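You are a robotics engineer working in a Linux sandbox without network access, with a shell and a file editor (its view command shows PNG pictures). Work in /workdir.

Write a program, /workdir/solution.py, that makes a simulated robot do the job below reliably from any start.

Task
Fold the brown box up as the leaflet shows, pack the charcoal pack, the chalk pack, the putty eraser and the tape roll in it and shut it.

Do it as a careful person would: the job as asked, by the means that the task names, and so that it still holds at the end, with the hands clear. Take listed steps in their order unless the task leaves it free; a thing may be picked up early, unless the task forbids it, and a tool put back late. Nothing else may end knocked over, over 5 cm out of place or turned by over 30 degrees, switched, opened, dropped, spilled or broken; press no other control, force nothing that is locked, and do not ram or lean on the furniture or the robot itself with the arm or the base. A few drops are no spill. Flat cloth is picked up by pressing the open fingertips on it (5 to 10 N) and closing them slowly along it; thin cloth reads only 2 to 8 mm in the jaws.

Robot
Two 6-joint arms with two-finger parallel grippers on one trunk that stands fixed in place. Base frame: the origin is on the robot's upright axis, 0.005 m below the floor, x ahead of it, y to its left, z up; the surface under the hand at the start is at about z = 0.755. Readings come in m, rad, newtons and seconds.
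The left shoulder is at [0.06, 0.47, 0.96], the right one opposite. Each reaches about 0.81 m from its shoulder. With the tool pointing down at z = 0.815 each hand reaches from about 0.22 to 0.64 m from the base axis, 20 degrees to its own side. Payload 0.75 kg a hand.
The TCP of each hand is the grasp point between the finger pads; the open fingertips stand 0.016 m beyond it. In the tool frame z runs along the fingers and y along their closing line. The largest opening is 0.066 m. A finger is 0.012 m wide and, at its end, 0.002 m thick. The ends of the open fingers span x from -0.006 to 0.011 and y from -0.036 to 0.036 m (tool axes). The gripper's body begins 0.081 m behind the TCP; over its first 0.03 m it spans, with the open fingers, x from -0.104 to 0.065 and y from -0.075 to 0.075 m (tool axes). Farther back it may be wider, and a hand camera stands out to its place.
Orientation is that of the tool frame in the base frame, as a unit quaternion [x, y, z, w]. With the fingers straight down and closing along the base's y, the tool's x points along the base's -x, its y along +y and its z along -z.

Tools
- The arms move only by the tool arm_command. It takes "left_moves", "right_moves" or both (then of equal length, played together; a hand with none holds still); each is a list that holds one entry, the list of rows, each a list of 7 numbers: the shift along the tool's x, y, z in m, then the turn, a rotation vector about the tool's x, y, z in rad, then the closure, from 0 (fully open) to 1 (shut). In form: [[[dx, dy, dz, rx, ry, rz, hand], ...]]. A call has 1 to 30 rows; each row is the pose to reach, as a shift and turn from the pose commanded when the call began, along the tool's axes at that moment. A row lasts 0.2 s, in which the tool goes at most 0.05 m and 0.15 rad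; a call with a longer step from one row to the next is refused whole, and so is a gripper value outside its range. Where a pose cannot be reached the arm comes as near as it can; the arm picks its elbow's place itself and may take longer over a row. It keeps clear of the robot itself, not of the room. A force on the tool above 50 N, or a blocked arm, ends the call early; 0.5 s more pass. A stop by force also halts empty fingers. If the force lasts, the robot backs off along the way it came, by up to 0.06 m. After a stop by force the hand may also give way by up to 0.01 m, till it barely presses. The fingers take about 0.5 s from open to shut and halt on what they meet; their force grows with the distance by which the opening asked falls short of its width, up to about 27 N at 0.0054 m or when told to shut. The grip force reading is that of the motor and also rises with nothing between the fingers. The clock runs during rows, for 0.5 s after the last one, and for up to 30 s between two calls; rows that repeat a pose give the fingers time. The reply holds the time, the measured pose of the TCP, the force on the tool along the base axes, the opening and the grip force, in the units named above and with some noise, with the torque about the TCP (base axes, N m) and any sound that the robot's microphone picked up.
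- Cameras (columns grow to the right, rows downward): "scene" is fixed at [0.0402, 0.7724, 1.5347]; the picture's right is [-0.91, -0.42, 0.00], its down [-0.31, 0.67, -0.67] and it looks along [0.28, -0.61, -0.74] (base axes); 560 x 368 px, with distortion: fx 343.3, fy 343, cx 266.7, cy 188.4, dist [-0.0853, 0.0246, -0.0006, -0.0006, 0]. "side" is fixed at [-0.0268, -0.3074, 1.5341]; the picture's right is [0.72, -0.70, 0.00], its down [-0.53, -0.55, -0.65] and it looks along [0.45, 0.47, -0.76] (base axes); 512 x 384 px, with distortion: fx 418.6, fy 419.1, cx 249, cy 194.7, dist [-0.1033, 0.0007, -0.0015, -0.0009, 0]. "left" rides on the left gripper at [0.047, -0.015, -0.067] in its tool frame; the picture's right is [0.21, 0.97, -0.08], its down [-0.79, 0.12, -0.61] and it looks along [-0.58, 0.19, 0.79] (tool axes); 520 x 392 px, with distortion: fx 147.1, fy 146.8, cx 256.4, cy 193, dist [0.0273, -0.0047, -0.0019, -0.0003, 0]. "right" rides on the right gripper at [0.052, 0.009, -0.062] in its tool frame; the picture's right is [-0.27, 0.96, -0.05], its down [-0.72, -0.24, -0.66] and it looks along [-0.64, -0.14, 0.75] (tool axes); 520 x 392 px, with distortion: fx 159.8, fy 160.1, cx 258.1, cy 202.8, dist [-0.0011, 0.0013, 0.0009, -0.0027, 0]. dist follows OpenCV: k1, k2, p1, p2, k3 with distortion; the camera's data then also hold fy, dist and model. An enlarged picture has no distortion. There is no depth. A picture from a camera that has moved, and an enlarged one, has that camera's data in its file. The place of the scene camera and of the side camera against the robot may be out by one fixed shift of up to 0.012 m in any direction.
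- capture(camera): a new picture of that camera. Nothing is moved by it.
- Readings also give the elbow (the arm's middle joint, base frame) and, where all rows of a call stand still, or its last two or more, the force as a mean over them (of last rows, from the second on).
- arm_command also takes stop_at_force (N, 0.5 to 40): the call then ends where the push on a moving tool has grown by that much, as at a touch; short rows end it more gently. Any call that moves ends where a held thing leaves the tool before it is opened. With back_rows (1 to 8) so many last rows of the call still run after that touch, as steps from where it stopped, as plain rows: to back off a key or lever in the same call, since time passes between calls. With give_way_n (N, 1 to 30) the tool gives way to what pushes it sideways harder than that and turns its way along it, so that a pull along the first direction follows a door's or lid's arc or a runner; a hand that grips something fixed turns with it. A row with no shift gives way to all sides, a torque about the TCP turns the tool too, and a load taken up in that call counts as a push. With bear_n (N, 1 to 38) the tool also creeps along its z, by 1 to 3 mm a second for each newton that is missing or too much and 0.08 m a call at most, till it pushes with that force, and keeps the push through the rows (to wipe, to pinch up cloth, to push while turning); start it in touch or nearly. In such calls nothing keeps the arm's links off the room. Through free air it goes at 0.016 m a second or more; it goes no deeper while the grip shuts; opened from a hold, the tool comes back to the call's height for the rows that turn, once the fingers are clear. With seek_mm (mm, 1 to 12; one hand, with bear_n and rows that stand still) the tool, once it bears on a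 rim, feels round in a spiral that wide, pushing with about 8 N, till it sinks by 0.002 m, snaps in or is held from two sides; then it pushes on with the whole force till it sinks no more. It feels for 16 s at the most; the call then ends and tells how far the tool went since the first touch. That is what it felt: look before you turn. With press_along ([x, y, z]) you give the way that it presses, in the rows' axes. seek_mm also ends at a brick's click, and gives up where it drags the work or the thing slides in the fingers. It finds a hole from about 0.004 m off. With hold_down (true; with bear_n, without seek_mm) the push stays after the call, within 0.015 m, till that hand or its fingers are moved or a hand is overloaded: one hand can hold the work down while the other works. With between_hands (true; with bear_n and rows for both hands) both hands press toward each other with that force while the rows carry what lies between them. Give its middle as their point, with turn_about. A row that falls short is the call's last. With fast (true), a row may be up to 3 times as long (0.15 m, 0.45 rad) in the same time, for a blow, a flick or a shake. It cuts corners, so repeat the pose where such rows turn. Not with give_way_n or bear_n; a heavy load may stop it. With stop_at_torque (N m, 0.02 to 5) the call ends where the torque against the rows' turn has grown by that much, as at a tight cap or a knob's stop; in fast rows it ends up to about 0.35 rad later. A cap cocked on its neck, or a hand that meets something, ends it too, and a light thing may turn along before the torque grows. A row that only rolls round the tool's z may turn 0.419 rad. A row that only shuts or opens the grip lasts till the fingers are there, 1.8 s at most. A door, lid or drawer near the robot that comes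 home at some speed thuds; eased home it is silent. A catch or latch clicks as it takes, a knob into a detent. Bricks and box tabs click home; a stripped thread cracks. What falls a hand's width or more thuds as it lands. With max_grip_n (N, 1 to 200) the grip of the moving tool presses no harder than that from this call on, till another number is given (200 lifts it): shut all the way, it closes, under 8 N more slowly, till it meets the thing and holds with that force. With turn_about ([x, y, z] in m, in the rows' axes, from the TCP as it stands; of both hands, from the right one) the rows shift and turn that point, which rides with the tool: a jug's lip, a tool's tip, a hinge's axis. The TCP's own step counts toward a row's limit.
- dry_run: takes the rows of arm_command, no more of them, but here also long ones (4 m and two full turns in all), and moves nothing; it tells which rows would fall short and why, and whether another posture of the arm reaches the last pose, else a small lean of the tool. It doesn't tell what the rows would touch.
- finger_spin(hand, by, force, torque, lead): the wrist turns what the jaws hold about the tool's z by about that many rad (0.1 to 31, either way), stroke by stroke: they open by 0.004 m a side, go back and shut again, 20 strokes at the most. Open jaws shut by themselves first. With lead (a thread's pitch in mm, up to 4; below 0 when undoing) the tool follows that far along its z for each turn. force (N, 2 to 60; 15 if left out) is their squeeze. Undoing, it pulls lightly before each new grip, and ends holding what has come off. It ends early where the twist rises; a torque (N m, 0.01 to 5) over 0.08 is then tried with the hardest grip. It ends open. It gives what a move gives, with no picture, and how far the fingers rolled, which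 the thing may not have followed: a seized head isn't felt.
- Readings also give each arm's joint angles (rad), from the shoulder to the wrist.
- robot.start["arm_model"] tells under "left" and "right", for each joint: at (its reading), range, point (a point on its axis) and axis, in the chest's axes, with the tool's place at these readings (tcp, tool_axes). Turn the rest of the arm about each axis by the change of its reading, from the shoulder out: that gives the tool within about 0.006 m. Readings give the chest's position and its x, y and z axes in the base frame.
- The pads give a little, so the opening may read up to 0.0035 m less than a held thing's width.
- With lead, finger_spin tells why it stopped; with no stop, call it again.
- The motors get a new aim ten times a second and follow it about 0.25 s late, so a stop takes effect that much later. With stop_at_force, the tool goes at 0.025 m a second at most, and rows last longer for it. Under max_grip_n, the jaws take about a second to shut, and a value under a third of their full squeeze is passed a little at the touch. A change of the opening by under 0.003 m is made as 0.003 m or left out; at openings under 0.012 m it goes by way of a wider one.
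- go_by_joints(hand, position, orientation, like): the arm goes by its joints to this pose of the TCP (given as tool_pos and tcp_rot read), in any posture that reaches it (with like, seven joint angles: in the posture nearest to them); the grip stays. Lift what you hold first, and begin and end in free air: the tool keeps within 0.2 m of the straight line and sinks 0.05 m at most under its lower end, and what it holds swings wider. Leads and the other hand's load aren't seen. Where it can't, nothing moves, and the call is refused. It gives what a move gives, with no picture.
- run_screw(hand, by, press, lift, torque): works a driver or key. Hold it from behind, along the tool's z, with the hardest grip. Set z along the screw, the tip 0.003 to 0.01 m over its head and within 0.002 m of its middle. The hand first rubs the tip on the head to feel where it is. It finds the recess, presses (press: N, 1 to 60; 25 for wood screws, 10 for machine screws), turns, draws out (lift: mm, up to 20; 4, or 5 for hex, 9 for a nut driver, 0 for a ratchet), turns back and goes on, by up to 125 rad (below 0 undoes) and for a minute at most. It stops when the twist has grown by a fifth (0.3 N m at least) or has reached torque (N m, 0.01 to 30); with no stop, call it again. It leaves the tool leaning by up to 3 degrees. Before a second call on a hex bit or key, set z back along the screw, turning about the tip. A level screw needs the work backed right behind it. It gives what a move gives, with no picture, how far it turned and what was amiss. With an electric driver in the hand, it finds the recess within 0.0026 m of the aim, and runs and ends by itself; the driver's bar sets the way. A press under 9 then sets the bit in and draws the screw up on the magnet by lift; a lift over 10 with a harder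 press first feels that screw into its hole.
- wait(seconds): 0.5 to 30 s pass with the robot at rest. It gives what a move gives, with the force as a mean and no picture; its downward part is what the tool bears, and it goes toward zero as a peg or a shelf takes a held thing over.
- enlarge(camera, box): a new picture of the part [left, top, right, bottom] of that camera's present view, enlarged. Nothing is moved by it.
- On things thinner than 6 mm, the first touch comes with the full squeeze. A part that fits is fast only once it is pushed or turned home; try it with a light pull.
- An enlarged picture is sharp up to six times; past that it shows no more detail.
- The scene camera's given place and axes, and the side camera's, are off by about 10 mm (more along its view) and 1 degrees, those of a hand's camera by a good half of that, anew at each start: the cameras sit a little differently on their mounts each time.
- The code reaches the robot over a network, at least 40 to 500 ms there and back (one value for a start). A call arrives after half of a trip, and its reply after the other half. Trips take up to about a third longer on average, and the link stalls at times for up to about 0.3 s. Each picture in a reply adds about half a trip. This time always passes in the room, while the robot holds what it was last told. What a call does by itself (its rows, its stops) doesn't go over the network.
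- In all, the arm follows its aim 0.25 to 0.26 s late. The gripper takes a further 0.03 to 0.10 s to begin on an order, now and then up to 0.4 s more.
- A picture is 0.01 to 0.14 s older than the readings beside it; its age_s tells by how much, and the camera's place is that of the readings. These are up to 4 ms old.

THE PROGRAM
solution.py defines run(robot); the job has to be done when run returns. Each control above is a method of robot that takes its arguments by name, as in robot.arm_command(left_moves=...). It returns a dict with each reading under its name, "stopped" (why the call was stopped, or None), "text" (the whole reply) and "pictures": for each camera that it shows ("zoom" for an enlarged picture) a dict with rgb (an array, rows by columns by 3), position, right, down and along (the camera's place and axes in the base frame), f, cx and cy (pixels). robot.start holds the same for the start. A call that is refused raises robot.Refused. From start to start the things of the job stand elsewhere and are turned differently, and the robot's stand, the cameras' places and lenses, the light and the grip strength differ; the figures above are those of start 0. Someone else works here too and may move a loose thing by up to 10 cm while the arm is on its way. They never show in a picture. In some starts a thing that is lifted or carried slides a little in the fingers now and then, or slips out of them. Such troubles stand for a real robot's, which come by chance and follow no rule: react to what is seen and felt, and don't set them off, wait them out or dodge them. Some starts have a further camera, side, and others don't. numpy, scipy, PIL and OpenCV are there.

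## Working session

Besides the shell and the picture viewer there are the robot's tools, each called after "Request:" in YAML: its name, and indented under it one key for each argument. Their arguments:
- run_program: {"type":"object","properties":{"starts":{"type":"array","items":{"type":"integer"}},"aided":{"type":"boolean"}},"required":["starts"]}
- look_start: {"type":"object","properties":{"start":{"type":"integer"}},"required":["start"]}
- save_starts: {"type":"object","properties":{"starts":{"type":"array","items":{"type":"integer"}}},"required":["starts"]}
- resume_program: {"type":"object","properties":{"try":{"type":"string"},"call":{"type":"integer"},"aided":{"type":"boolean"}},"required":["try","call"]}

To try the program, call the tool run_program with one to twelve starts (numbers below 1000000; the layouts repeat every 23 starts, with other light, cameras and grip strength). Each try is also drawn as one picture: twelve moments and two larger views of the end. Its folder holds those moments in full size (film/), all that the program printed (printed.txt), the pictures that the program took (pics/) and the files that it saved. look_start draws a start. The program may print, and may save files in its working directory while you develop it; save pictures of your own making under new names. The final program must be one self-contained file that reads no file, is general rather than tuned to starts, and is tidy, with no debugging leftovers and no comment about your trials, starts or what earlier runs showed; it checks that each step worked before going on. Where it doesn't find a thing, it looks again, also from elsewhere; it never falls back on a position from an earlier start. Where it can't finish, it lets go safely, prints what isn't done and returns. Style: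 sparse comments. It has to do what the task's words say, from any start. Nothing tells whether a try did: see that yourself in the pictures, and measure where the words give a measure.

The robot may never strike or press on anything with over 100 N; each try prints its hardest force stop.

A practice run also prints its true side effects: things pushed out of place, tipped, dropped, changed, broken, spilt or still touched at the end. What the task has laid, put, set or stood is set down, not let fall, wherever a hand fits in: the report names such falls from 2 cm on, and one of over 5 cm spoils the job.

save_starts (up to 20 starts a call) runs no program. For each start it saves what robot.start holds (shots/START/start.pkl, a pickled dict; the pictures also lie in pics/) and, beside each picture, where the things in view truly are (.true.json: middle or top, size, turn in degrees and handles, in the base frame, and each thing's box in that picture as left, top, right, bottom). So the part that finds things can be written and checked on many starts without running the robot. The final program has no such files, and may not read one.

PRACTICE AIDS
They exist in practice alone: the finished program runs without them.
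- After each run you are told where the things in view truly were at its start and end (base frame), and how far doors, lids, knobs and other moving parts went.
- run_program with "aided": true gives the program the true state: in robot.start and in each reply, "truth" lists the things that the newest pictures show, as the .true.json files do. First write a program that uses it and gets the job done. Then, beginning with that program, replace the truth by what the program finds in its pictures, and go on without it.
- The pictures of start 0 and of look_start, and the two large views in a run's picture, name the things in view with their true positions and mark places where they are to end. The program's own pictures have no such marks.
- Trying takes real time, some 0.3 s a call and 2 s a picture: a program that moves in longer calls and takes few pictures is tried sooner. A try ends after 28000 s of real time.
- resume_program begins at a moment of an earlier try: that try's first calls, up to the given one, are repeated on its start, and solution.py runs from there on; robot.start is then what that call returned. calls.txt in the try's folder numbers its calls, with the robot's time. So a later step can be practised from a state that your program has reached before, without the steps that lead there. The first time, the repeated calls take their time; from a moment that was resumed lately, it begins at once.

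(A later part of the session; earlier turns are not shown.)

```bash
cd /workdir && cat t16.py && cat off.py && ls runs/106_start211 runs/106_start222 && cat runs/106_start222/printed.txt | tail -20 && grep -n -E "capture|enlarge" runs/106_start222/calls.txt | tail -30
```

```text
# t16.py RUN call... : montage of the pictures taken at these calls
exec(open('off.py').read())
d=glob.glob('runs/'+sys.argv[1])[0]; ims=[cv2.resize(picture(d,int(n))[0]['rgb'],(520,392)) for n in sys.argv[2:]]
if len(ims)%2: ims.append(0*ims[0])
Image.fromarray(np.vstack([np.hstack(ims[i:i+2]) for i in range(0,len(ims),2)])).save('v/m.png')
# offline helpers: load a checkpoint without the robot
import pickle, json, glob, os, sys
exec(''.join(open(f'/workdir/src/{p.strip()}.py').read() for p in open('/workdir/src/ORDER')))
import builtins
_p=print
exec(open('/workdir/src/dev.py').read())
print=builtins.print
np.set_printoptions(suppress=True, linewidth=200, precision=3)
def load(pat):
    b,n=open(sorted(glob.glob(pat))[-1]).read().split()
    return Packer.unpack(pickle.loads(zlib.decompress(base64.b64decode(b))))
class Fake:
    """perfect robot for planning tests"""
    class Refused(Exception): pass
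    def __init__(s,J): s.J=J; s.n=0; s.rows=0; s.last={}
    def state(s): return ''
    def reply(s):
        s.n+=1; r={'text':'click','stopped':None}
        for a in s.J.rig.arms.values():
            q=(a.aim-a.offsets) if a.aim is not None else a.q; T=a.kin.forward(q); n=a.name
            r[n+'_tcp_rot']=Rotation.from_matrix(T[:3,:3]).as_quat(); r[n+'_tool_pos']=T[:3,3]; r[n+'_joint angles']=np.insert(q,2,0)
            r[n+'_opening']=s.opening(a); r[n+'_ft_force']=[0,0,0]; r[n+'_grip_force']=0
        s.last=r
        return r
    def opening(s,a):
        f=sys._getframe()
        while f:
            if f.f_code.co_name in ('lever','pry'): return 0.0385
            if f.f_code.co_name=='lock_front': return max(a.gap,0.0095)
            if f.f_code.co_name=='transfer': return max(a.gap,f.f_locals['width'])
            f=f.f_back
        return max(a.gap,0.0025)
    def arm_command(s,**k):
        for a in s.J.rig.arms.values():
            if a.name+'_moves' in k: a.gap=(1-k[a.name+'_moves'][0][-1][6])*FULL_GAP
        s.rows+=len((k.get('left_moves') or k.get('right_moves'))[0]); return s.reply()
    def wait(s,**k): return s.reply()
    def go_by_joints(s,**k): return s.reply()
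def offline(pat):
    J=load(pat); J.rig.robot=Fake(J); Job.look=fake_look
    return J
def show(J,arm,tag=''):
    T=inv(J.box.T)@arm.goal
    print(tag,arm.name,'tip',np.round(apply(T,TIP)*1000),'z',T[:3,2].round(2),'x',T[:3,0].round(2),'q',arm.aim.round(2),'clear',round(J.clearance_test(arm,True)(arm.aim,arm.gap)*1000))
def verbose():
    ap=Mover.approach
    def f(J,arm,*a,**k): ap(J,arm,*a,**k); show(J,arm,sys._getframe(1).f_code.co_name)
    Mover.approach=f

def fake_look(J,creases,target=None):
    global track,agreement
    ag=agreement; agreement=lambda *a:1; keep=track; track=lambda v,b,c:b; Job.snapshot=lambda *a:None; Job.overviews=lambda *a:[]
    try: real_look(J,creases,target)
    finally: track=keep; agreement=ag
def layout(n):
    s=pickle.load(open(f'/workdir/shots/{n}/start.pkl','rb')); th={}
    for f in glob.glob(f'/workdir/shots/{n}/pics/*.true.json'):
        for t in json.load(open(f))['things']: th[t['name']]=t
    class R: start=s
    J=Job(R); J.rig.robot=Fake(J); Job.look=fake_look; d=pickle.load(open('/workdir/layouts.pkl','rb'))[n]
    J.box=Box(d['T']); J.board=Thing(*d['board']); J.edge=d['edge']; J.far_limit=max(0.63,J.edge[0]+0.2*J.edge[1]+FREE_DEPTH); J.rig.robot.th=th
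    b=th['brown box']; J.frame=d['T']@inv(pose(rot(EZ*b['yaw']*DEG),b['centre'])); true_things(J)
    J.wake(); J.park(J.right); J.park(J.left)
    return J
def why(J,arm,poses,gap=FULL_GAP,**k):
    c=J.clearance_test(arm,True,**k); out=[]
    for T in poses:
        q=arm.kin.inverse(T)
        out.append('none' if q is None else f"m{arm.kin.margin(T):.2f}(j{np.argmin(np.minimum(q-arm.kin.low,arm.kin.high-q))}) c{c(q,gap)*1000:.0f}")
    return ' | '.join(out)
def picture(d,n):
    calls=[int(l.split()[0]) for l in open(d+'/calls.txt') if re.search('capture|enlarge',l)]
    pics=sorted((f for f in glob.glob(d+'/pics/*.png') if not os.path.basename(f).startswith('000_')),key=lambda f:int(os.path.basename(f).split('_')[0]))
    f=pics[calls.index(n)]; p=json.load(open(f[:-3]+'json')); p['rgb']=np.array(Image.open(f).convert('RGB')); return p,f.split('_')[-1][:-4]
runs/106_start211:
calls.txt
film
film.png
pics
printed.txt
solution.py

runs/106_start222:
calls.txt
film
film.png
pics
printed.txt
solution.py
Not done: packing the things and the steps after it (not to be seen: tape roll).
812:812 1817.8 s capture
814:814 1820.5 s capture
819:819 1832.8 s capture
821:821 1837.3 s capture
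822:822 1837.5 s enlarge
823:823 1837.7 s enlarge
825:825 1842.6 s capture
827:827 1847.1 s capture
828:828 1847.4 s enlarge
829:829 1847.6 s enlarge
832:832 1855.3 s capture
834:834 1857.8 s capture
837:837 1865.8 s capture
839:839 1869.3 s capture
841:841 1874.6 s capture
843:843 1877.3 s capture
848:848 1889.7 s capture
850:850 1894.2 s capture
851:851 1894.4 s enlarge
852:852 1894.7 s enlarge
854:854 1899.6 s capture
856:856 1904.1 s capture
857:857 1904.3 s enlarge
858:858 1904.5 s enlarge
861:861 1912.2 s capture
863:863 1914.7 s capture
866:866 1922.8 s capture
868:868 1926.3 s capture
870:870 1931.6 s capture
872:872 1934.3 s capture
```

```bash
cd /workdir && python3 t16.py 106_start222 857 858 861 863 866 868 && cp v/m.png v/m1.png && cat src/pack.py && grep -E "capture|enlarge" runs/106_start211/calls.txt | tail -12
```

```text
BEARINGS = np.array([rot(EZ * a * DEG) @ EX for a in range(0, 180, 15)])
Slot = namedtuple('Slot', 'cost low high arm grip held place', defaults=[None] * 4)


def extent(thing, T):
    """Where the thing, placed at T, begins and ends along each of the bearings."""
    half = thing.size[0] / 2 if thing.round else np.abs(BEARINGS @ T[:3, :3]) @ thing.size / 2
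    return BEARINGS @ T[:3, 3] - half, BEARINGS @ T[:3, 3] + half


def apart(low, high, other_low, other_high):
    return np.maximum(low - other_high, other_low - high).max(-1)


def squeeze(name):
    return 4.5 if name == 'charcoal pack' else 7


def width_in(thing, grip):
    across = np.abs(grip[:2, 1])
    skew = 0 if thing.round else math.atan2(across.min(), across.max())
    return thing.size[across.argmax()] / math.cos(skew) + 17 * MM * math.tan(skew)


def grips(thing, awkward):
    """Hand poses in the thing's own frame, each with a cost: before the jaws shut, and once they have squared the thing up."""
    variants = product((0, 12, -12, 24, -24, 34, -34), (0, 0.18, -0.18)) if awkward and not thing.round else [(0, 0)]
    turns = range(0, 360, 30 if thing.round else 90)
    rolls = (0, 7, -7, 13, -13, 18, -18) if awkward else (0, 7, -7, 13, -13)
    for turn, (skew, shift), pitch, roll in product(turns, variants, range(-56, 57, 8), rolls):
        R = rot(EZ * (turn + skew) * DEG) @ rot(EY * pitch * DEG) @ rot(EX * roll * DEG) @ np.diag([-1., 1, -1])
        width = width_in(thing, R)
        height = 2.5 * MM + 8.5 * MM * abs(R[2, 0]) + (width / 2 + 5 * MM) * abs(R[2, 1])
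        if width < 60 * MM and width * abs(R[2, 1]) < thing.size[2] - 6 * MM:
            T = pose(R, R[:, 2] * [6 * MM, 6 * MM, 0] + EZ * (height - thing.size[2] / 2) - R @ TIP)
            middle = shift * thing.size * (rot(EZ * turn * DEG) @ EX)
            cost = (pitch / 45) ** 2 + (width * R[2, 1] / (6 * MM)) ** 2 + abs(skew) / 10 + 12 * abs(shift)
            yield cost, pose(None, middle) @ T, pose(rot(-EZ * skew * DEG), middle) @ T


class Loader(Folder):
    moves, fresh, doubted = (), False, np.zeros(3)

    def extent_in_box(self, name):
        return extent(self.things[name], inv(self.box.T) @ self.things[name].T)

    def packed(self, name):
        low, high = self.extent_in_box(name)
        return (low[[0, 6]] > -81 * MM).all() and (high[[0, 6]] < [81 * MM, 93 * MM]).all()

    def lone_clearance(self, arm):
        other = self.other(arm)
        return self.clearance_test(arm, True, beside=[other.solve(self.home(other))])

    def finger_room(self, name, T):
        """How far to open round a thing, and the room that this leaves between the fingertips and anything else."""
        width = width_in(self.things[name], inv(self.things[name].T) @ T)

        def room(slack):
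            tips = apply(T, np.array([(x * MM, f * (width / 2 + slack), 10 * MM) for x in (-6, 2, 11) for f in (-1, 1)]))
            return min([slack] + [t.distance(tips).min() - 4 * MM for k, t in self.things.items() if k != name])

        slack = max(np.minimum(np.arange(3, 12) * MM, (FULL_GAP - width) / 2), key=room)
        return width + 2 * slack, room(slack)

    def slots(self, name, awkward, at_once=False):
        """For places in the box, the best way to bring the thing there in one grip. Unless at once, its neighbours may have to go first."""
        thing, found, holds = self.things[name], [], []
        tests = {arm: self.lone_clearance(arm) for arm in (self.left, self.right)}
        walls = self.box.frames()[1:], PANEL_LOW[1:], PANEL_HIGH[1:]
        for cost, grip, held in grips(thing, awkward):
            T, gap = thing.T @ grip, width_in(thing, grip) + 10 * MM
            hand = SPHERES[:, :3] + np.outer(SPHERES[:, 4] * gap, EY)
            for arm, test in tests.items():
                ease = self.ease(arm, [T, raised(T, 60)], gap, test)
                if ease > 0 and (solid_distance(*walls, apply(T, hand)) > SPHERES[:, 3]).all():
                    room = self.finger_room(name, T)[1] / MM
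                    cramped = 0.4 * max(0, 5 - room) + 20 * (at_once and room <= 0)
                    holds.append((cost + cramped - 0.5 * ease, arm, grip, held, apply(held, hand), apply(held, -EZ * arm.kin.HAND), arm.kin.shoulder))
        if not holds:
            return found
        costs, arms, picks, poses, hands, wrists, shoulders = map(np.array, zip(*sorted(holds, key=lambda hold: hold[0])))
        for u, v, yaw in product(range(-50, 51, 10), range(-58, 73, 10), range(0, 360, 60 if thing.round else 15)):
            place = pose(rot(EZ * yaw * DEG), [u * MM, v * MM, HALF_CARD + thing.size[2] / 2])
            (low, high), there = extent(thing, place), self.box.T @ place
            if low[[0, 6]].min() < -76 * MM or high[0] > 76 * MM or high[6] > 85 * MM:
                continue
            within = np.flatnonzero(np.linalg.norm(apply(there, wrists) - shoulders, axis=1) < 0.592)[:60]
            room = solid_distance(*walls, apply(there, hands[within].reshape(-1, 3))).reshape(-1, len(SPHERES)) - SPHERES[:, 3]
            for i in within[room.min(1) > 3 * MM][:8]:
                if self.ease(arms[i], [there @ poses[i], raised(there @ poses[i], 60)], 0, tests[arms[i]]) > 0.2:
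                    found.append(Slot(costs[i], low, high, arms[i], picks[i], poses[i], place))
                    break
        return found

    def arrange(self, repack):
        """A slot for each thing within reach, well apart from the others. To repack is to move things that are in the way."""
        slots = {}
        for name in self.things:
            stay = [Slot(-3.0, *self.extent_in_box(name))] if self.packed(name) else []
            if repack:
                moves = self.slots(name, not stay, True)
            else:
                moves = [] if stay else self.slots(name, False) or self.slots(name, True)
            slots |= {name: stay + moves} if stay + moves else {}
        tables = {name: [np.array([s[i] for s in found]) for i in range(3)] for name, found in slots.items()}
        best = math.inf, {}
        for _ in range(500):
            plan, shares = {}, {}
            for noise, name in product((2, 0, 0), self.chance.permutation(list(slots))):
                cost, low, high = tables[name]
                crowding = sum(np.maximum(20 - apart(low, high, s.low, s.high) / MM, 0) ** 2 / 40 for k, s in plan.items() if k != name) + 0 * cost
                i = np.argmin(cost + crowding + self.chance.uniform(0, noise, len(cost)))
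                plan[name], shares[name] = slots[name][i], cost[i] + crowding[i] / 2
            best = min(best, (sum(shares.values()), plan), key=lambda b: b[0])
        return sorted([(str(name), slot) for name, slot in best[1].items() if slot.arm], key=lambda move: -move[1].cost)

    def viable(self, name, slot):
        pick, put = self.things[name].T @ slot.grip, self.box.T @ slot.place @ slot.held
        gaps = width_in(self.things[name], slot.grip) + 10 * MM, 0
        return (all(self.ease(slot.arm, [T, raised(T, 60)], gap, self.lone_clearance(slot.arm)) > -0.2 for T, gap in zip((pick, put), gaps))
                and self.finger_room(name, pick)[1] > 0
                and all(apart(slot.low, slot.high, *self.extent_in_box(k)) > 5 * MM for k in self.things if k != name))

    def next_move(self):
        for attempt in range(3):
            self.moves = self.arrange(attempt == 2) if attempt else self.moves
            for i, move in enumerate(self.moves):
                if self.viable(*move):
                    return self.moves.pop(i)
        raise OutOfReach('no hand can bring the remaining things into the box')

    def check_place(self, name, arm):
        """A last look from the hand. Glare can mislead it, so a place that was doubted and then measured again is trusted."""
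        views, thing = [self.snapshot(arm)], self.things[name]
        seen, clearness = fit_thing(views, name, thing, self.box, 20)
        bare = vote(views, self.box, apply(thing.T, thing.outline() * [0.7, 0.7, 1])[None], board_green).mean()
        if clearness > 0.5 and np.linalg.norm((thing.T - seen.T)[:3, 3]) < 9 * MM:
            thing.T = blend(thing.T, seen.T, 0.7)
        elif (clearness > 0.75 or bare > 0.25) and np.linalg.norm(thing.T[:3, 3] - self.doubted) > 9 * MM:
            self.doubted = thing.T[:3, 3]
            raise Trouble(f'the {name} is no longer there')

    def pick_up(self, name, slot):
        arm, rig, thing = slot.arm, self.rig, self.things[name]
        self.park(self.other(arm))
        self.travel(arm, raised(thing.T @ slot.grip, 55), FULL_GAP)
        self.check_place(name, arm)
        T, width = thing.T @ slot.grip, width_in(thing, slot.grip)
        gap = self.finger_room(name, T)[0]
        rig.move(arm, [raised(T, 24)], gap, rest=2)
        if arm.error()[2] > -9 * MM:
            rig.settle(arm, axes=(1, 1, 0.5))
            rig.move(arm, [T], step=3 * MM)
        if arm.error()[2] > -8 * MM:
            rig.move(arm, [raised(T, -8 * abs(T[2, 1]))], 0, rest=8, max_grip_n=squeeze(name))
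        if arm.gap or not thing.size[:2].min() - 10 * MM < arm.opening < width + 8 * MM:
            rig.move(arm, [T], gap if arm.opening > 2 * MM else 0, rest=2)
            raise Trouble(f'the {name} is not in the fingers')

    def transfer(self, name, slot):
        arm, rig = slot.arm, self.rig
        self.pick_up(name, slot)
        width = arm.opening
        rig.move(arm, [raised(arm.goal, 55)], max_grip_n=squeeze(name) + 1.5)
        thing, T = self.things.pop(name), self.box.T @ slot.place @ slot.held
        arm.load = apply(inv(slot.held), -thing.outline())
        if arm.opening > width - 8 * MM:
            self.approach(arm, raised(T, 1), 0, 60, 24)
        if arm.opening < width - 8 * MM:
            raise Trouble(f'the {name} slipped out of the fingers')
        if arm.error()[2] < -6 * MM:  # an end rests on a wall
            T = pose(None, -10 * MM * self.way(*np.sign(slot.place[:2, 3]))) @ T
            rig.move(arm, [raised(T, 8), raised(T, 1)], step=3 * MM)
        rig.move(arm, [raised(T, -1)], push=-2 * EZ, rest=1)
        rig.move(arm, [raised(T, 1)], arm.opening + 11 * MM, rest=3)
        arm.load = np.zeros((0, 3))
        rig.move(arm, [raised(T, 66)], max_grip_n=22)
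        self.things[name] = Thing(self.box.T @ slot.place, thing.size, thing.round)

    def pack(self, count):
        """Goes on until so many of the things lie in the box."""
        if not any(map(self.packed, self.things)):
            self.bring_to(PACK_STATION)
        for _ in range(5):
            if not self.fresh:
                self.look_for_things()
            self.fresh = sum(map(self.packed, self.things)) >= count
            if self.fresh:
                return
            self.far_limit = max(self.far_limit, *[t.T[0, 3] + 0.05 for t in self.things.values()])
            self.transfer(*self.next_move())
        raise Trouble('the things do not stay in the box')
763 1728.1 s enlarge
764 1728.3 s enlarge
766 1733.2 s capture
768 1737.7 s capture
769 1737.9 s enlarge
770 1738.1 s enlarge
773 1745.8 s capture
775 1748.3 s capture
778 1756.6 s capture
780 1759.8 s capture
782 1763.5 s capture
784 1766.2 s capture
```

View /workdir/v/m1.png

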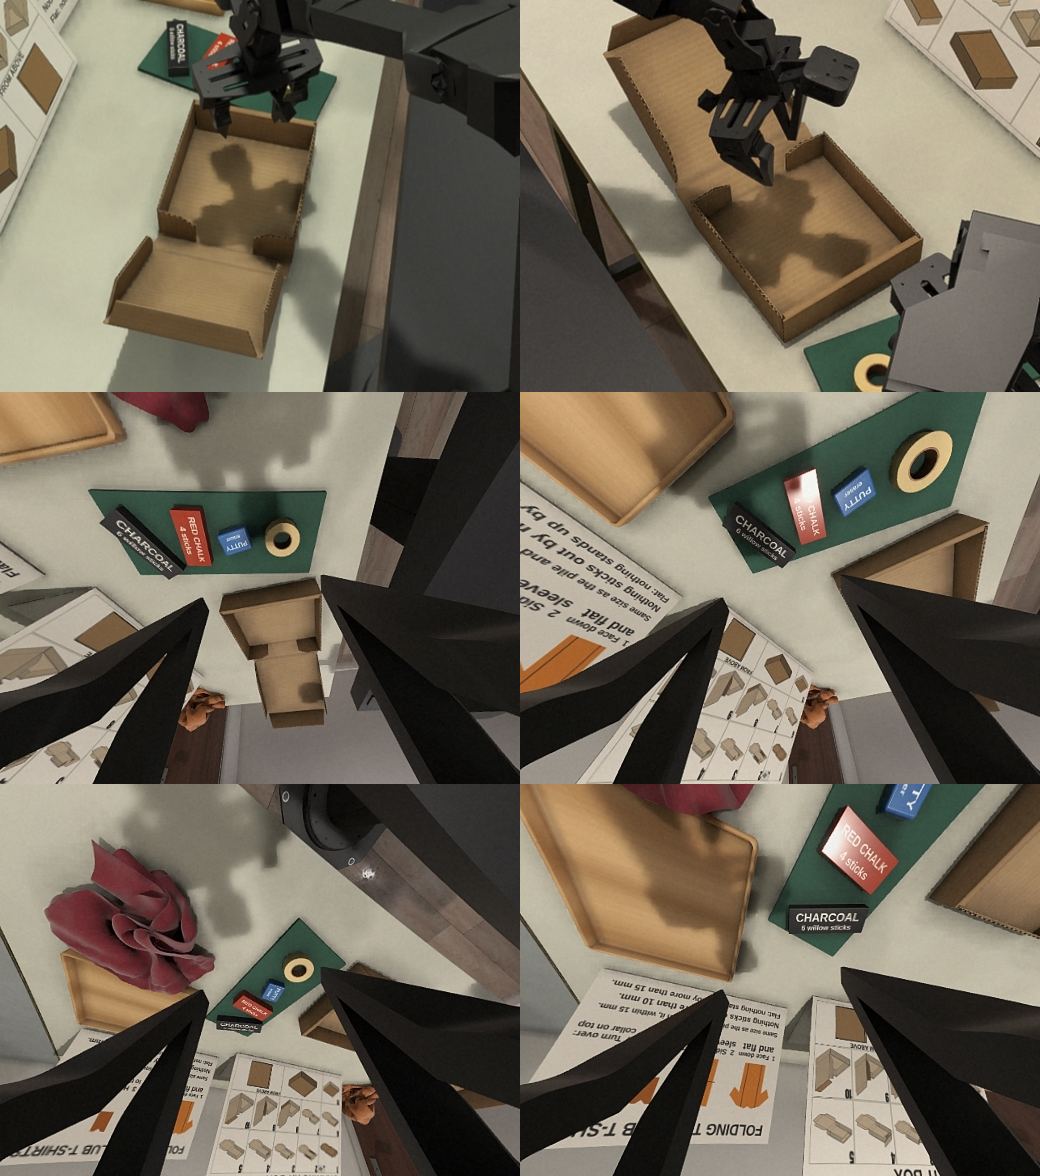

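```bash
cd /workdir && python3 t16.py 106_start211 766 768 769 770 773 775 && cp v/m.png v/m1.png && cat src/dev.py | head -150 && ls runs/*/things*.pkl | wc -l && ls -d runs/*/ | wc -l && df -h . | tail -1
```

```text
import pickle, base64, zlib, io, os, re
from PIL import Image
np.set_printoptions(suppress=True, linewidth=200, precision=1)
import builtins
def print(*a):
    with open('log.txt', 'a') as f: builtins.print(*a, file=f)
def tip(J, a, f=-1): return apply(inv(J.box.T) @ a.tool, TIP + EY * f * a.opening / 2) * 1000
def brief(J, a, tag='', f=-1):
    print(f"#{J.rig.robot.n} {tag} {tip(J,a,f).round(1).tolist()} F{(J.box.T[:3,:3].T@a.force).round().astype(int).tolist()} o{a.opening*1000:.1f} {J.rig.robot.state()}".replace(', ', ','))
SHORT = {'left side': ('side', -1), 'right side': ('side', 1), 'left front ear': ('front ear', -1), 'right front ear': ('front ear', 1),
         'front wall': 'front', 'wall top': 'top', 'inner wall': 'inner', 'left back ear': ('back ear', -1), 'right back ear': ('back ear', 1),
         'back wall': 'back', 'lid': 'lid', 'left lid wing': ('wing', -1), 'right lid wing': ('wing', 1), 'lid flap': 'flap'}
def abbr(k):
    return k if isinstance(k, str) else ''.join(w[0] for w in k[0].split()) + '-+'[k[1] > 0]
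def fmt(angles):
    return ' '.join(f'{abbr(k)}={v:.0f}' for k, v in angles.items() if abs(v) > 1.5)
class Spy:
    def __init__(s, robot):
        s.r = robot; s.start = robot.start; s.Refused = robot.Refused; s.n = 0; s.th = {}; s.ang = {}; s.fresh = {}; s.k = 0; s.shown = {}; s.rec = []; s.J = None; s.take(robot.start)
    def take(s, r):
        s.fresh = {}
        for t in r.get('truth', []):
            s.th[t['name']] = t
            if 'moves' in t and t['name'][10:] in SHORT: s.ang[SHORT[t['name'][10:]]] = s.fresh[SHORT[t['name'][10:]]] = t['now']
    def box(s):
        b = s.th['brown box']; return Box(pose(rot(EZ * b['yaw'] * DEG), b['centre']), dict(s.ang))
    def state(s):
        b = s.th.get('brown box')
        if not b: return ''
        return f"box {[round(x*1000) for x in b['centre']]} {b['yaw']:.0f} t{b['tilt']} " + s.changed()
    def changed(s):
        new = {k: s.fresh[k] for k in NAMES if k in s.fresh and abs(s.fresh[k] - s.shown.get(k, 0)) > 1.5}; s.shown.update(new)
        return ' '.join(f'{abbr(k)}={v:.0f}' for k, v in new.items())
    def __getattr__(s, name):
        def f(**k):
            s.n += 1
            if s.rec and s.rec[-1][0] == s.n - 1: s.rec[-1][1].update({a.name: a.command for a in s.J.rig.arms.values()})
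            r = getattr(s.r, name)(**k); s.take(r)
            s.last = r
            if s.J and name == 'arm_command':
                s.rec.append((s.n, {a.name: a.command for a in s.J.rig.arms.values()}, {x: y for x, y in r.items() if x not in ('pictures', 'truth', 'text')}))
                if s.n % 5 == 0: pickle.dump(s.rec, open('rec.pkl', 'wb'))
            odd = [l for l in r['text'].split('\n') if not re.match(r'(left_|right_|chest|time_s|taken|left joints|right joints|[\d.]+ times|every row|stops so far)', l)]
            if odd: print(f'  #{s.n} !', ' | '.join(odd)[:300])
            return r
        return f
def note(J, tag=''):
    r = J.rig
    o = ' '.join(f"{a.name[0]}: e{(J.box.T[:3,:3].T@a.error()[:3]*1000).round().astype(int).tolist()} fz{a.force[2]:.0f} o{a.opening*1000:.1f}" for a in r.arms.values() if a.aim is not None and a.tool[2,3]<J.box.T[2,3]+0.29)
    print(f'#{r.robot.n} {tag} {o} | {r.robot.state()}'.replace(', ', ','))
def snap(J, tag, P=None, half=0.16, cams=('scene', 'side')):
    spy = J.rig.robot
    for cam in cams:
        if cam in ('left', 'right'):
            p = spy.capture(camera=cam)['pictures'][cam]
        elif cam in J.fixed:
            c = J.fixed[cam]; Q = J.box.T[:3, 3] + 0.03 * EZ if P is None else P
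            x, y = c.project(Q); h = half / np.linalg.norm(Q - c.T[:3, 3]) * c.focal[0]
            H, W = c.rgb.shape[:2]
            p = spy.enlarge(camera=cam, box=[max(0, int(x - h)), max(0, int(y - h * .7)), min(W, int(x + h)), min(H, int(y + h * .7))])['pictures']['zoom']
        else: continue
        Image.fromarray(p['rgb']).save(f's{spy.n:03d}_{tag}_{cam}.png')
def checkpoint(J, tag):
    spy = J.rig.robot; J.rig.robot = None; J.rig.heard = 'click' * ('click' in J.rig.heard)
    import copy
    K = copy.deepcopy(J); J.rig.robot = spy
    for c in K.fixed.values():
        for a, v in list(vars(c).items()):
            if isinstance(v, np.ndarray) and v.size > 1e4: setattr(c, a, np.zeros(v.shape[:2] + (0,)))
    open(f'ck_{tag}.txt', 'w').write(base64.b64encode(zlib.compress(pickle.dumps(Packer.pack(K)))).decode() + f' {spy.n}')
    print(f'CHECKPOINT {tag} call {spy.n}')
class Packer:
    @staticmethod
    def pack(o):
        f = io.BytesIO()
        class P(pickle.Pickler):
            def persistent_id(s, x):
                return x.__name__ if isinstance(x, type) and globals().get(x.__name__) is x and x.__module__ == Packer.__module__ else None
        P(f).dump(o); return f.getvalue()
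    @staticmethod
    def unpack(b):
        class U(pickle.Unpickler):
            def persistent_load(s, n): return globals()[n]
        o = U(io.BytesIO(b)).load()
        for a in o.rig.arms.values() if hasattr(o, 'rig') else ():
            if not hasattr(a, 'camera'): a.camera = np.array([60, -15 if a.name == 'left' else 14, -72]) * MM
        return o
def restore(spy):
    b, n = CHECK.split()
    J = Packer.unpack(pickle.loads(zlib.decompress(base64.b64decode(b)))); J.rig.robot = spy; spy.n = int(n); spy.J = J
    return J
Mover.chance = np.random.default_rng(0)
def overlay(view, box, name):
    im = view.rgb.copy()
    _, _, px, _, bk = box.contour(view)
    for p, b in zip(px, bk): im[int(round(p[1])), int(round(p[0]))] = (255, 0, 255) if b else (0, 255, 0)
    Image.fromarray(im).save(name)
def flow(J, first=0, last=99, tries=6):
    import traceback
    if first == 0: J.wake()
    for i, (task, step, doubts) in enumerate(J.steps()):
        if not first <= i <= last: continue
        def f():
            try: step()
            except Trouble as e:
                print(f'#{J.rig.robot.n} TROUBLE {i} {e} @', ' '.join(f'{x.name}:{x.lineno}' for x in traceback.extract_tb(e.__traceback__)[1:4])); raise
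        J.persist(f, doubts, tries)
        if isinstance(J.rig.robot, Spy): checkpoint(J, f'{i:02d}')
def run(robot):
    import traceback
    spy = Spy(robot)
    J = restore(spy) if CHECK else Job(spy)
    spy.J = J
    try: experiment(J, J.rig, J.rig.left, J.rig.right, spy)
    except Trouble as e: print('#END GAVE UP', e)
    except Exception: print('#END CRASH', traceback.format_exc()[-700:])
    pickle.dump(spy.rec, open('rec.pkl', 'wb'))
    checkpoint(J, 'end')
ITEMS = {'charcoal pack': 'charcoal pack', 'chalk pack': 'chalk pack', 'putty eraser': 'putty eraser', 'tape roll': 'tape roll'}
def true_things(J):
    spy = J.rig.robot
    J.things = {k: Thing(J.frame @ pose(rot(EZ * spy.th[k]['yaw'] * DEG), spy.th[k]['centre']), np.array(spy.th[k]['size']), k == 'tape roll') for k in ITEMS if k in spy.th}
def dump_views(J, views, name, **more):
    import copy
    vs = [copy.copy(v) for v in views]
    for v in vs: v.log = None
    open(name, 'wb').write(Packer.pack(dict(views=vs, th=dict(J.rig.robot.th), frame=J.frame, board=J.board, **more)))
real_look, real_survey = Job.look, Job.survey
USE_TRUTH = False
def dev_survey(J):
    spy = J.rig.robot; views = real_survey(J); J.frame = getattr(J, 'frame', pose())
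    print(f"#{spy.n} SURVEY", (J.box.T[:3,3]*1000).round(), 'off', ((J.box.T[:3,3]-spy.box().T[:3,3])*1000).round() if spy.th else '', 'agree', round(agreement(views, J.box), 2), 'edge', np.round(J.edge,2).tolist(), 'board', (J.board.T[:2,3]*1000).round(), (J.board.size*1000).round())
    dump_views(J, views, 'survey.pkl', box=J.box)
    return views
def dev_look(J, creases, *a, **k):
    spy = J.rig.robot; guess = J.box.bent({n: np.mean(x[0]) for n, x in creases.items()}); spy.ang = {}
    views = real_look(J, creases, *a, **k); est = J.box
    if not spy.th:
        print(f"#{spy.n} LOOK {(est.T[:2,3]*1000).round().astype(int).tolist()} {rotvec(est.T[:3,:3])[2]/DEG:.0f} a{agreement(views, est):.2f} " + fmt({n: est.angles[n] for n in creases}))
        dump_views(J, views, f'look{spy.n:04d}.pkl', guess=guess, creases=creases, true=None)
        return views
    if not hasattr(J, 'framed'): J.frame = est.T @ inv(spy.box().T); J.framed = 1
    true = Box(J.frame @ spy.box().T, guess.angles | spy.ang); true.T[2, 3] = est.T[2, 3]
    dump_views(J, views, f'look{spy.n:04d}.pkl', guess=guess, creases=creases, true=true)
    D = inv(true.T) @ est.T
    print(f"#{spy.n} LOOK {(true.T[:2,3]*1000).round().astype(int).tolist()} {spy.th['brown box']['yaw']:.0f} d{(D[:2,3]*1000).round().astype(int).tolist()} a{agreement(views, est):.2f} ".replace(', ', ',')
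          + ' '.join(f'{abbr(n)}={true.angles[n]:.0f}({est.angles[n]-true.angles[n]:+.0f})' for n in NAMES if n in creases or abs(true.angles[n] - est.angles[n]) > 4))
    if USE_TRUTH:
        J.box = Box(est.T if np.linalg.norm(D[:2, 3]) < 0.004 else true.T, true.angles)
327
187
/dev/vda        252G   15G   68G  18% /
```

View /workdir/v/m1.png

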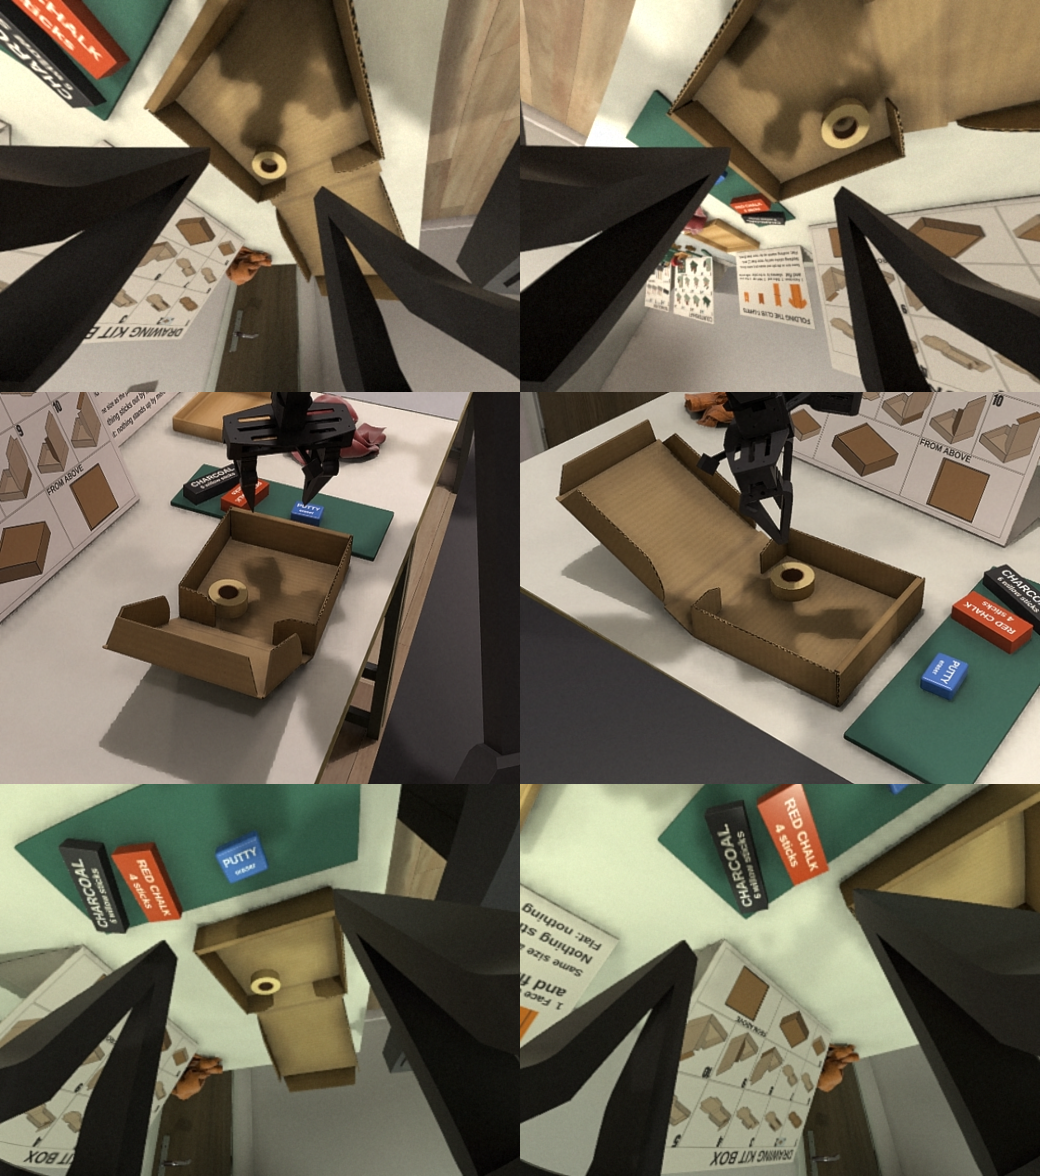

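```bash
cd /workdir && sed -n 150,220p src/dev.py && cat src/e3.py && python3 build.py src/e3.py && ls runs/*/things*.pkl | cut -d/ -f2 | sort | uniq -c | awk '{printf "%s:%s ", $2,$1}'
```

```text
        J.box = Box(est.T if np.linalg.norm(D[:2, 3]) < 0.004 else true.T, true.angles)
    return views
Job.look, Job.survey = dev_look, dev_survey
def traced(J):
    play = Rig.play
    def f(s, tracks, **k):
        import sys
        fr = sys._getframe(1)
        while fr.f_code.co_name in ('move', 'swing', 'nudge', 'settle', 'pause', 'follow'): fr = fr.f_back
        try: play(s, tracks, **k)
        finally:
            if fr.f_code.co_name not in QUIET:
                for a in tracks: brief(J, a, f"{fr.f_code.co_name}:{fr.f_lineno-fr.f_code.co_firstlineno} {a.name[0]} e{(J.box.T[:3,:3].T@a.error()[:3]*1000).round().astype(int).tolist()} g{s.robot.last[a.name+'_grip_force']:.0f}", 0)
    Rig.play = f
QUIET = {'travel', 'approach', 'rise'}
def rewind(J, rec, n):
    """set the arms' state to that after call n of an earlier try"""
    _, cmds, reply = [r for r in rec if r[0] == n][0]
    for a in J.rig.arms.values():
        a.take(reply); a.command = cmds[a.name]; a.aim = a.q + a.offsets; a.trim = np.zeros(6); a.gap = a.opening
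    J.rig.robot.n = n
def closeup(J, cam, P, half, tag):
    spy = J.rig.robot
    c = J.fixed[cam] if cam in J.fixed else J.snapshot(J.rig.arms[cam])
    x, y = c.project(P); h = half / np.linalg.norm(P - c.T[:3, 3]) * c.focal[0]; H, W = c.rgb.shape[:2]
    if cam not in J.fixed: Image.fromarray(c.rgb).save(f's{spy.n:03d}_{tag}_{cam}.png')
    try: p = spy.enlarge(camera=cam, box=[max(0, int(x - h)), max(0, int(y - h * .7)), min(W, int(x + h)), min(H, int(y + h * .7))])['pictures']['zoom']
    except spy.Refused: return
    Image.fromarray(p['rgb']).save(f's{spy.n:03d}_{tag}_{cam}.png')
def chain(J):
    a = J.rig.robot.ang; b = Box(pose(), dict(a))
    p = b.point('inner', 50, -195) * 1000
    return f"({a['front']},{a['top']},{a['inner']}) tab x{p[1]+96.5:.2f} z{p[2]:.2f}"
real_find = Job.find_things
def dev_find(J, views):
    real_find(J, views); spy = J.rig.robot; out = []
    if not isinstance(spy, Spy): return
    frame = getattr(J, 'frame', None)
    if frame is None: frame = J.frame = J.box.T @ inv(spy.box().T) if spy.th else pose()
    for k in ITEMS:
        if k not in J.things: out.append(k[:4] + ' MISSING'); continue
        x = J.things[k]; s = f"{k[:4]} {(x.T[:2,3]*1000).round().astype(int).tolist()}"
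        if k in spy.th:
            t = spy.th[k]; D = inv(frame @ pose(rot(EZ * t['yaw'] * DEG), t['centre'])) @ x.T
            s += f" d{np.linalg.norm(D[:2,3])*1000:.0f} z{D[2,3]*1000:.0f} {0 if x.round else wrap(rotvec(D[:3,:3])[2],math.pi)/DEG:.0f}°" + (f" TILT{t['tilt']}" if t['tilt'] > 3 else '')
        out.append(s)
    print(f'#{spy.n} THINGS', ' | '.join(out).replace(', ', ','))
    dump_views(J, views, f'things{spy.n:04d}.pkl', box=J.box, edge=J.edge)
Job.find_things = dev_find
def wrap(angle, period=2 * math.pi):
    return (angle + period / 2) % period - period / 2
def experiment(J,rig,L,R,spy):
    flow(J); J.stand_back()
    J.dwell(20); snap(J,'end',J.at(0,0,50),0.16,('scene',)); print('#END',fmt(spy.ang))
057_start1:1 057_start2:1 057_start3:1 057_start4:1 057_start5:1 057_start6:1 058_start1:1 058_start3:1 058_start5:6 058_start6:1 064_start2:6 064_start3:6 064_start4:10 064_start6:6 071_start10:7 071_start7:1 071_start8:6 071_start9:10 073_start11:6 073_start12:9 073_start7:1 073_start9:11 074_start12:6 074_start13:6 074_start14:1 074_start17:10 074_start7:6 081_start46:13 081_start60:1 081_start61:7 081_start62:7 081_start64:11 081_start65:7 084_start47:7 084_start48:6 084_start49:6 084_start50:6 084_start51:6 084_start52:6 087_start119:6 090_start119:7 090_start133:7 090_start146:9 090_start149:7 090_start150:6 090_start151:7 090_start153:6 090_start157:6 095_start201:6 095_start204:6 095_start205:1 095_start207:7 095_start209:6 095_start210:6 101_start201:1 101_start204:6 101_start205:8 101_start208:1 101_start209:6 101_start210:6 
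```

Request:
run_program:
  starts: [211,222]
  aided: true

```text
start 211: the program ran to its end; ended at 1725 s after 750 calls; force stops 0; side effects: none; picture: runs/107_start211/film.png
truly, at the start (base frame, m): brown box middle [0.434, 0.131, 0.757], turned -9.0 degrees; charcoal pack middle [0.55, -0.155, 0.773], turned -117.0 degrees; brown box inside top [0.434, 0.133, 0.758], turned -9.0 degrees; chalk pack middle [0.491, -0.142, 0.773], turned 78.0 degrees; putty eraser middle [0.386, -0.139, 0.772], turned -176.0 degrees; tape roll middle [0.318, -0.17, 0.773], turned -174.0 degrees; brown box left front ear middle [0.303, 0.028, 0.757], turned to -0.0 degrees (shut 90.0, open 0.0); brown box left side middle [0.321, 0.148, 0.757], turned to 0.0 degrees (shut 90.0, open 0.0); narrow green board middle [0.435, -0.157, 0.759], turned -91.0 degrees; brown box front wall middle [0.416, 0.013, 0.757], turned to -0.0 degrees (shut 90.0, open 0.0); brown box wall top middle [0.412, -0.012, 0.757], turned to -0.0 degrees (shut 90.0, open 0.0); brown box inner wall middle [0.408, -0.037, 0.757], turned to 0.0 degrees (shut 90.0, open 0.0); brown box left back ear middle [0.339, 0.266, 0.757], turned to 0.0 degrees (shut 90.0, open 0.0); brown box back wall middle [0.452, 0.249, 0.757], turned to -0.0 degrees (shut 90.0, open 0.0); brown box right front ear middle [0.529, -0.006, 0.757], turned to -0.0 degrees (shut 90.0, open 0.0); red drape middle [0.413, -0.403, 0.774], its own corners [[0.381, -0.388, 0.756], [0.335, -0.456, 0.773], [0.487, -0.462, 0.756], [0.436, -0.315, 0.756]], 28% lying open
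truly, at the end (base frame, m): brown box middle [0.386, 0.034, 0.757], turned 2.0 degrees; charcoal pack middle [0.55, -0.155, 0.773], turned -117.0 degrees; brown box inside top [0.386, 0.035, 0.758], turned 2.0 degrees; chalk pack middle [0.491, -0.142, 0.773], turned 78.0 degrees; putty eraser middle [0.386, -0.139, 0.772], turned -176.0 degrees; tape roll middle [0.423, 0.084, 0.768], turned -42.0 degrees; brown box lid flap middle [0.376, 0.327, 0.888], turned to 65.2 degrees (shut 90.0, open 0.0); brown box left lid wing middle [0.294, 0.24, 0.842], turned to 96.3 degrees (shut 90.0, open 0.0); brown box lid middle [0.379, 0.249, 0.825], turned to -1.2 degrees (shut 90.0, open 0.0); brown box right lid wing middle [0.464, 0.246, 0.842], turned to 94.6 degrees (shut 90.0, open 0.0); brown box left back ear middle [0.316, 0.127, 0.78], turned to 85.2 degrees (shut 90.0, open 0.0); red drape middle [0.413, -0.403, 0.774], its own corners [[0.381, -0.388, 0.756], [0.335, -0.456, 0.773], [0.487, -0.462, 0.756], [0.436, -0.315, 0.756]], 28% lying open; brown box back wall middle [0.382, 0.15, 0.769], turned to 30.6 degrees (shut 90.0, open 0.0); brown box wall top middle [0.389, -0.06, 0.802], turned to 92.2 degrees (shut 90.0, open 0.0); brown box left front ear middle [0.326, -0.062, 0.78], turned to 89.6 degrees (shut 90.0, open 0.0); narrow green board middle [0.435, -0.157, 0.759], turned -91.0 degrees
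truly, parts that move: brown box left front ear turns from 90 (shut) to 0 (open) degrees: -0 at the start, -4.2 to 145.6 on the way, 89.6 at the end; brown box left side turns from 90 (shut) to 0 (open) degrees: 0 at the start, 0 to 137.4 on the way, 89.7 at the end; brown box front wall turns from 90 (shut) to 0 (open) degrees: -0 at the start, -2.7 to 90.7 on the way, 89.4 at the end; brown box wall top turns from 90 (shut) to 0 (open) degrees: -0 at the start, -0.2 to 93.8 on the way, 92.2 at the end; brown box inner wall turns from 90 (shut) to 0 (open) degrees: 0 at the start, -0.1 to 131.6 on the way, 86.9 at the end; brown box left back ear turns from 90 (shut) to 0 (open) degrees: 0 at the start, -4.4 to 144.1 on the way, 85.2 at the end; brown box back wall turns from 90 (shut) to 0 (open) degrees: -0 at the start, -1.8 to 82.1 on the way, 30.6 at the end; brown box right front ear turns from 90 (shut) to 0 (open) degrees: -0 at the start, -5.8 to 145.7 on the way, 89.6 at the end

start 222: the program ran to its end; ended at 1822 s after 828 calls; force stops 0; side effects: none; picture: runs/107_start222/film.png
truly, at the start (base frame, m): brown box middle [0.437, 0.188, 0.754], turned 4.0 degrees; charcoal pack middle [0.555, -0.121, 0.77], turned 108.0 degrees; brown box inside top [0.437, 0.19, 0.756], turned 4.0 degrees; chalk pack middle [0.483, -0.119, 0.77], turned 77.0 degrees; putty eraser middle [0.426, -0.104, 0.769], turned 5.0 degrees; tape roll middle [0.358, -0.093, 0.771], turned 163.0 degrees; narrow green board middle [0.451, -0.105, 0.757], turned -102.0 degrees; brown box left side middle [0.323, 0.181, 0.754], turned to 0.0 degrees (shut 90.0, open 0.0); brown box left front ear middle [0.331, 0.059, 0.754], turned to -0.0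 degrees (shut 90.0, open 0.0); red drape middle [0.406, -0.323, 0.771], its own corners [[0.374, -0.307, 0.753], [0.327, -0.374, 0.77], [0.478, -0.382, 0.753], [0.43, -0.235, 0.753]], 28% lying open; brown box inner wall middle [0.448, 0.018, 0.754], turned to 0.0 degrees (shut 90.0, open 0.0); brown box front wall middle [0.445, 0.069, 0.754], turned to -0.0 degrees (shut 90.0, open 0.0); brown box wall top middle [0.447, 0.043, 0.754], turned to -0.0 degrees (shut 90.0, open 0.0); brown box left back ear middle [0.316, 0.299, 0.754], turned to 0.0 degrees (shut 90.0, open 0.0); brown box back wall middle [0.43, 0.307, 0.754], turned to -0.0 degrees (shut 90.0, open 0.0); brown box right side middle [0.551, 0.195, 0.754], turned to 0.0 degrees (shut 90.0, open 0.0)
truly, at the end (base frame, m): brown box middle [0.398, 0.097, 0.754], turned -5.0 degrees; charcoal pack middle [0.555, -0.121, 0.77], turned 108.0 degrees; brown box inside top [0.398, 0.098, 0.756], turned -5.0 degrees; chalk pack middle [0.483, -0.119, 0.77], turned 77.0 degrees; putty eraser middle [0.426, -0.104, 0.769], turned 5.0 degrees; tape roll middle [0.358, -0.093, 0.771], turned 163.0 degrees; brown box left lid wing middle [0.333, 0.313, 0.839], turned to 97.0 degrees (shut 90.0, open 0.0); brown box lid flap middle [0.426, 0.388, 0.885], turned to 65.0 degrees (shut 90.0, open 0.0); brown box lid middle [0.418, 0.311, 0.822], turned to -1.1 degrees (shut 90.0, open 0.0); brown box left back ear middle [0.341, 0.198, 0.777], turned to 85.6 degrees (shut 90.0, open 0.0); brown box right lid wing middle [0.502, 0.297, 0.839], turned to 96.5 degrees (shut 90.0, open 0.0); red drape middle [0.406, -0.323, 0.771], its own corners [[0.374, -0.307, 0.753], [0.327, -0.374, 0.77], [0.478, -0.382,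 0.753], [0.43, -0.235, 0.753]], 28% lying open; brown box back wall middle [0.409, 0.212, 0.766], turned to 30.6 degrees (shut 90.0, open 0.0); brown box left side middle [0.306, 0.106, 0.777], turned to 89.1 degrees (shut 90.0, open 0.0); brown box right back ear middle [0.473, 0.185, 0.777], turned to 85.5 degrees (shut 90.0, open 0.0); narrow green board middle [0.451, -0.105, 0.757], turned -102.0 degrees
truly, parts that move: brown box left side turns from 90 (shut) to 0 (open) degrees: 0 at the start, 0 to 136.4 on the way, 89.1 at the end; brown box left front ear turns from 90 (shut) to 0 (open) degrees: -0 at the start, -2.7 to 145.1 on the way, 89.6 at the end; brown box inner wall turns from 90 (shut) to 0 (open) degrees: 0 at the start, 0 to 137 on the way, 91.7 at the end; brown box front wall turns from 90 (shut) to 0 (open) degrees: -0 at the start, -2.5 to 90.7 on the way, 89.3 at the end; brown box wall top turns from 90 (shut) to 0 (open) degrees: -0 at the start, -0 to 88.2 on the way, 87.4 at the end; brown box left back ear turns from 90 (shut) to 0 (open) degrees: 0 at the start, -2.9 to 145.1 on the way, 85.6 at the end; brown box back wall turns from 90 (shut) to 0 (open) degrees: -0 at the start, -2.8 to 80.7 on the way, 30.6 at the end; brown box right side turns from 90 (shut) to 0 (open) degrees: 0 at the start, 0 to 137.4 on the way, 89.1 at the end
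```

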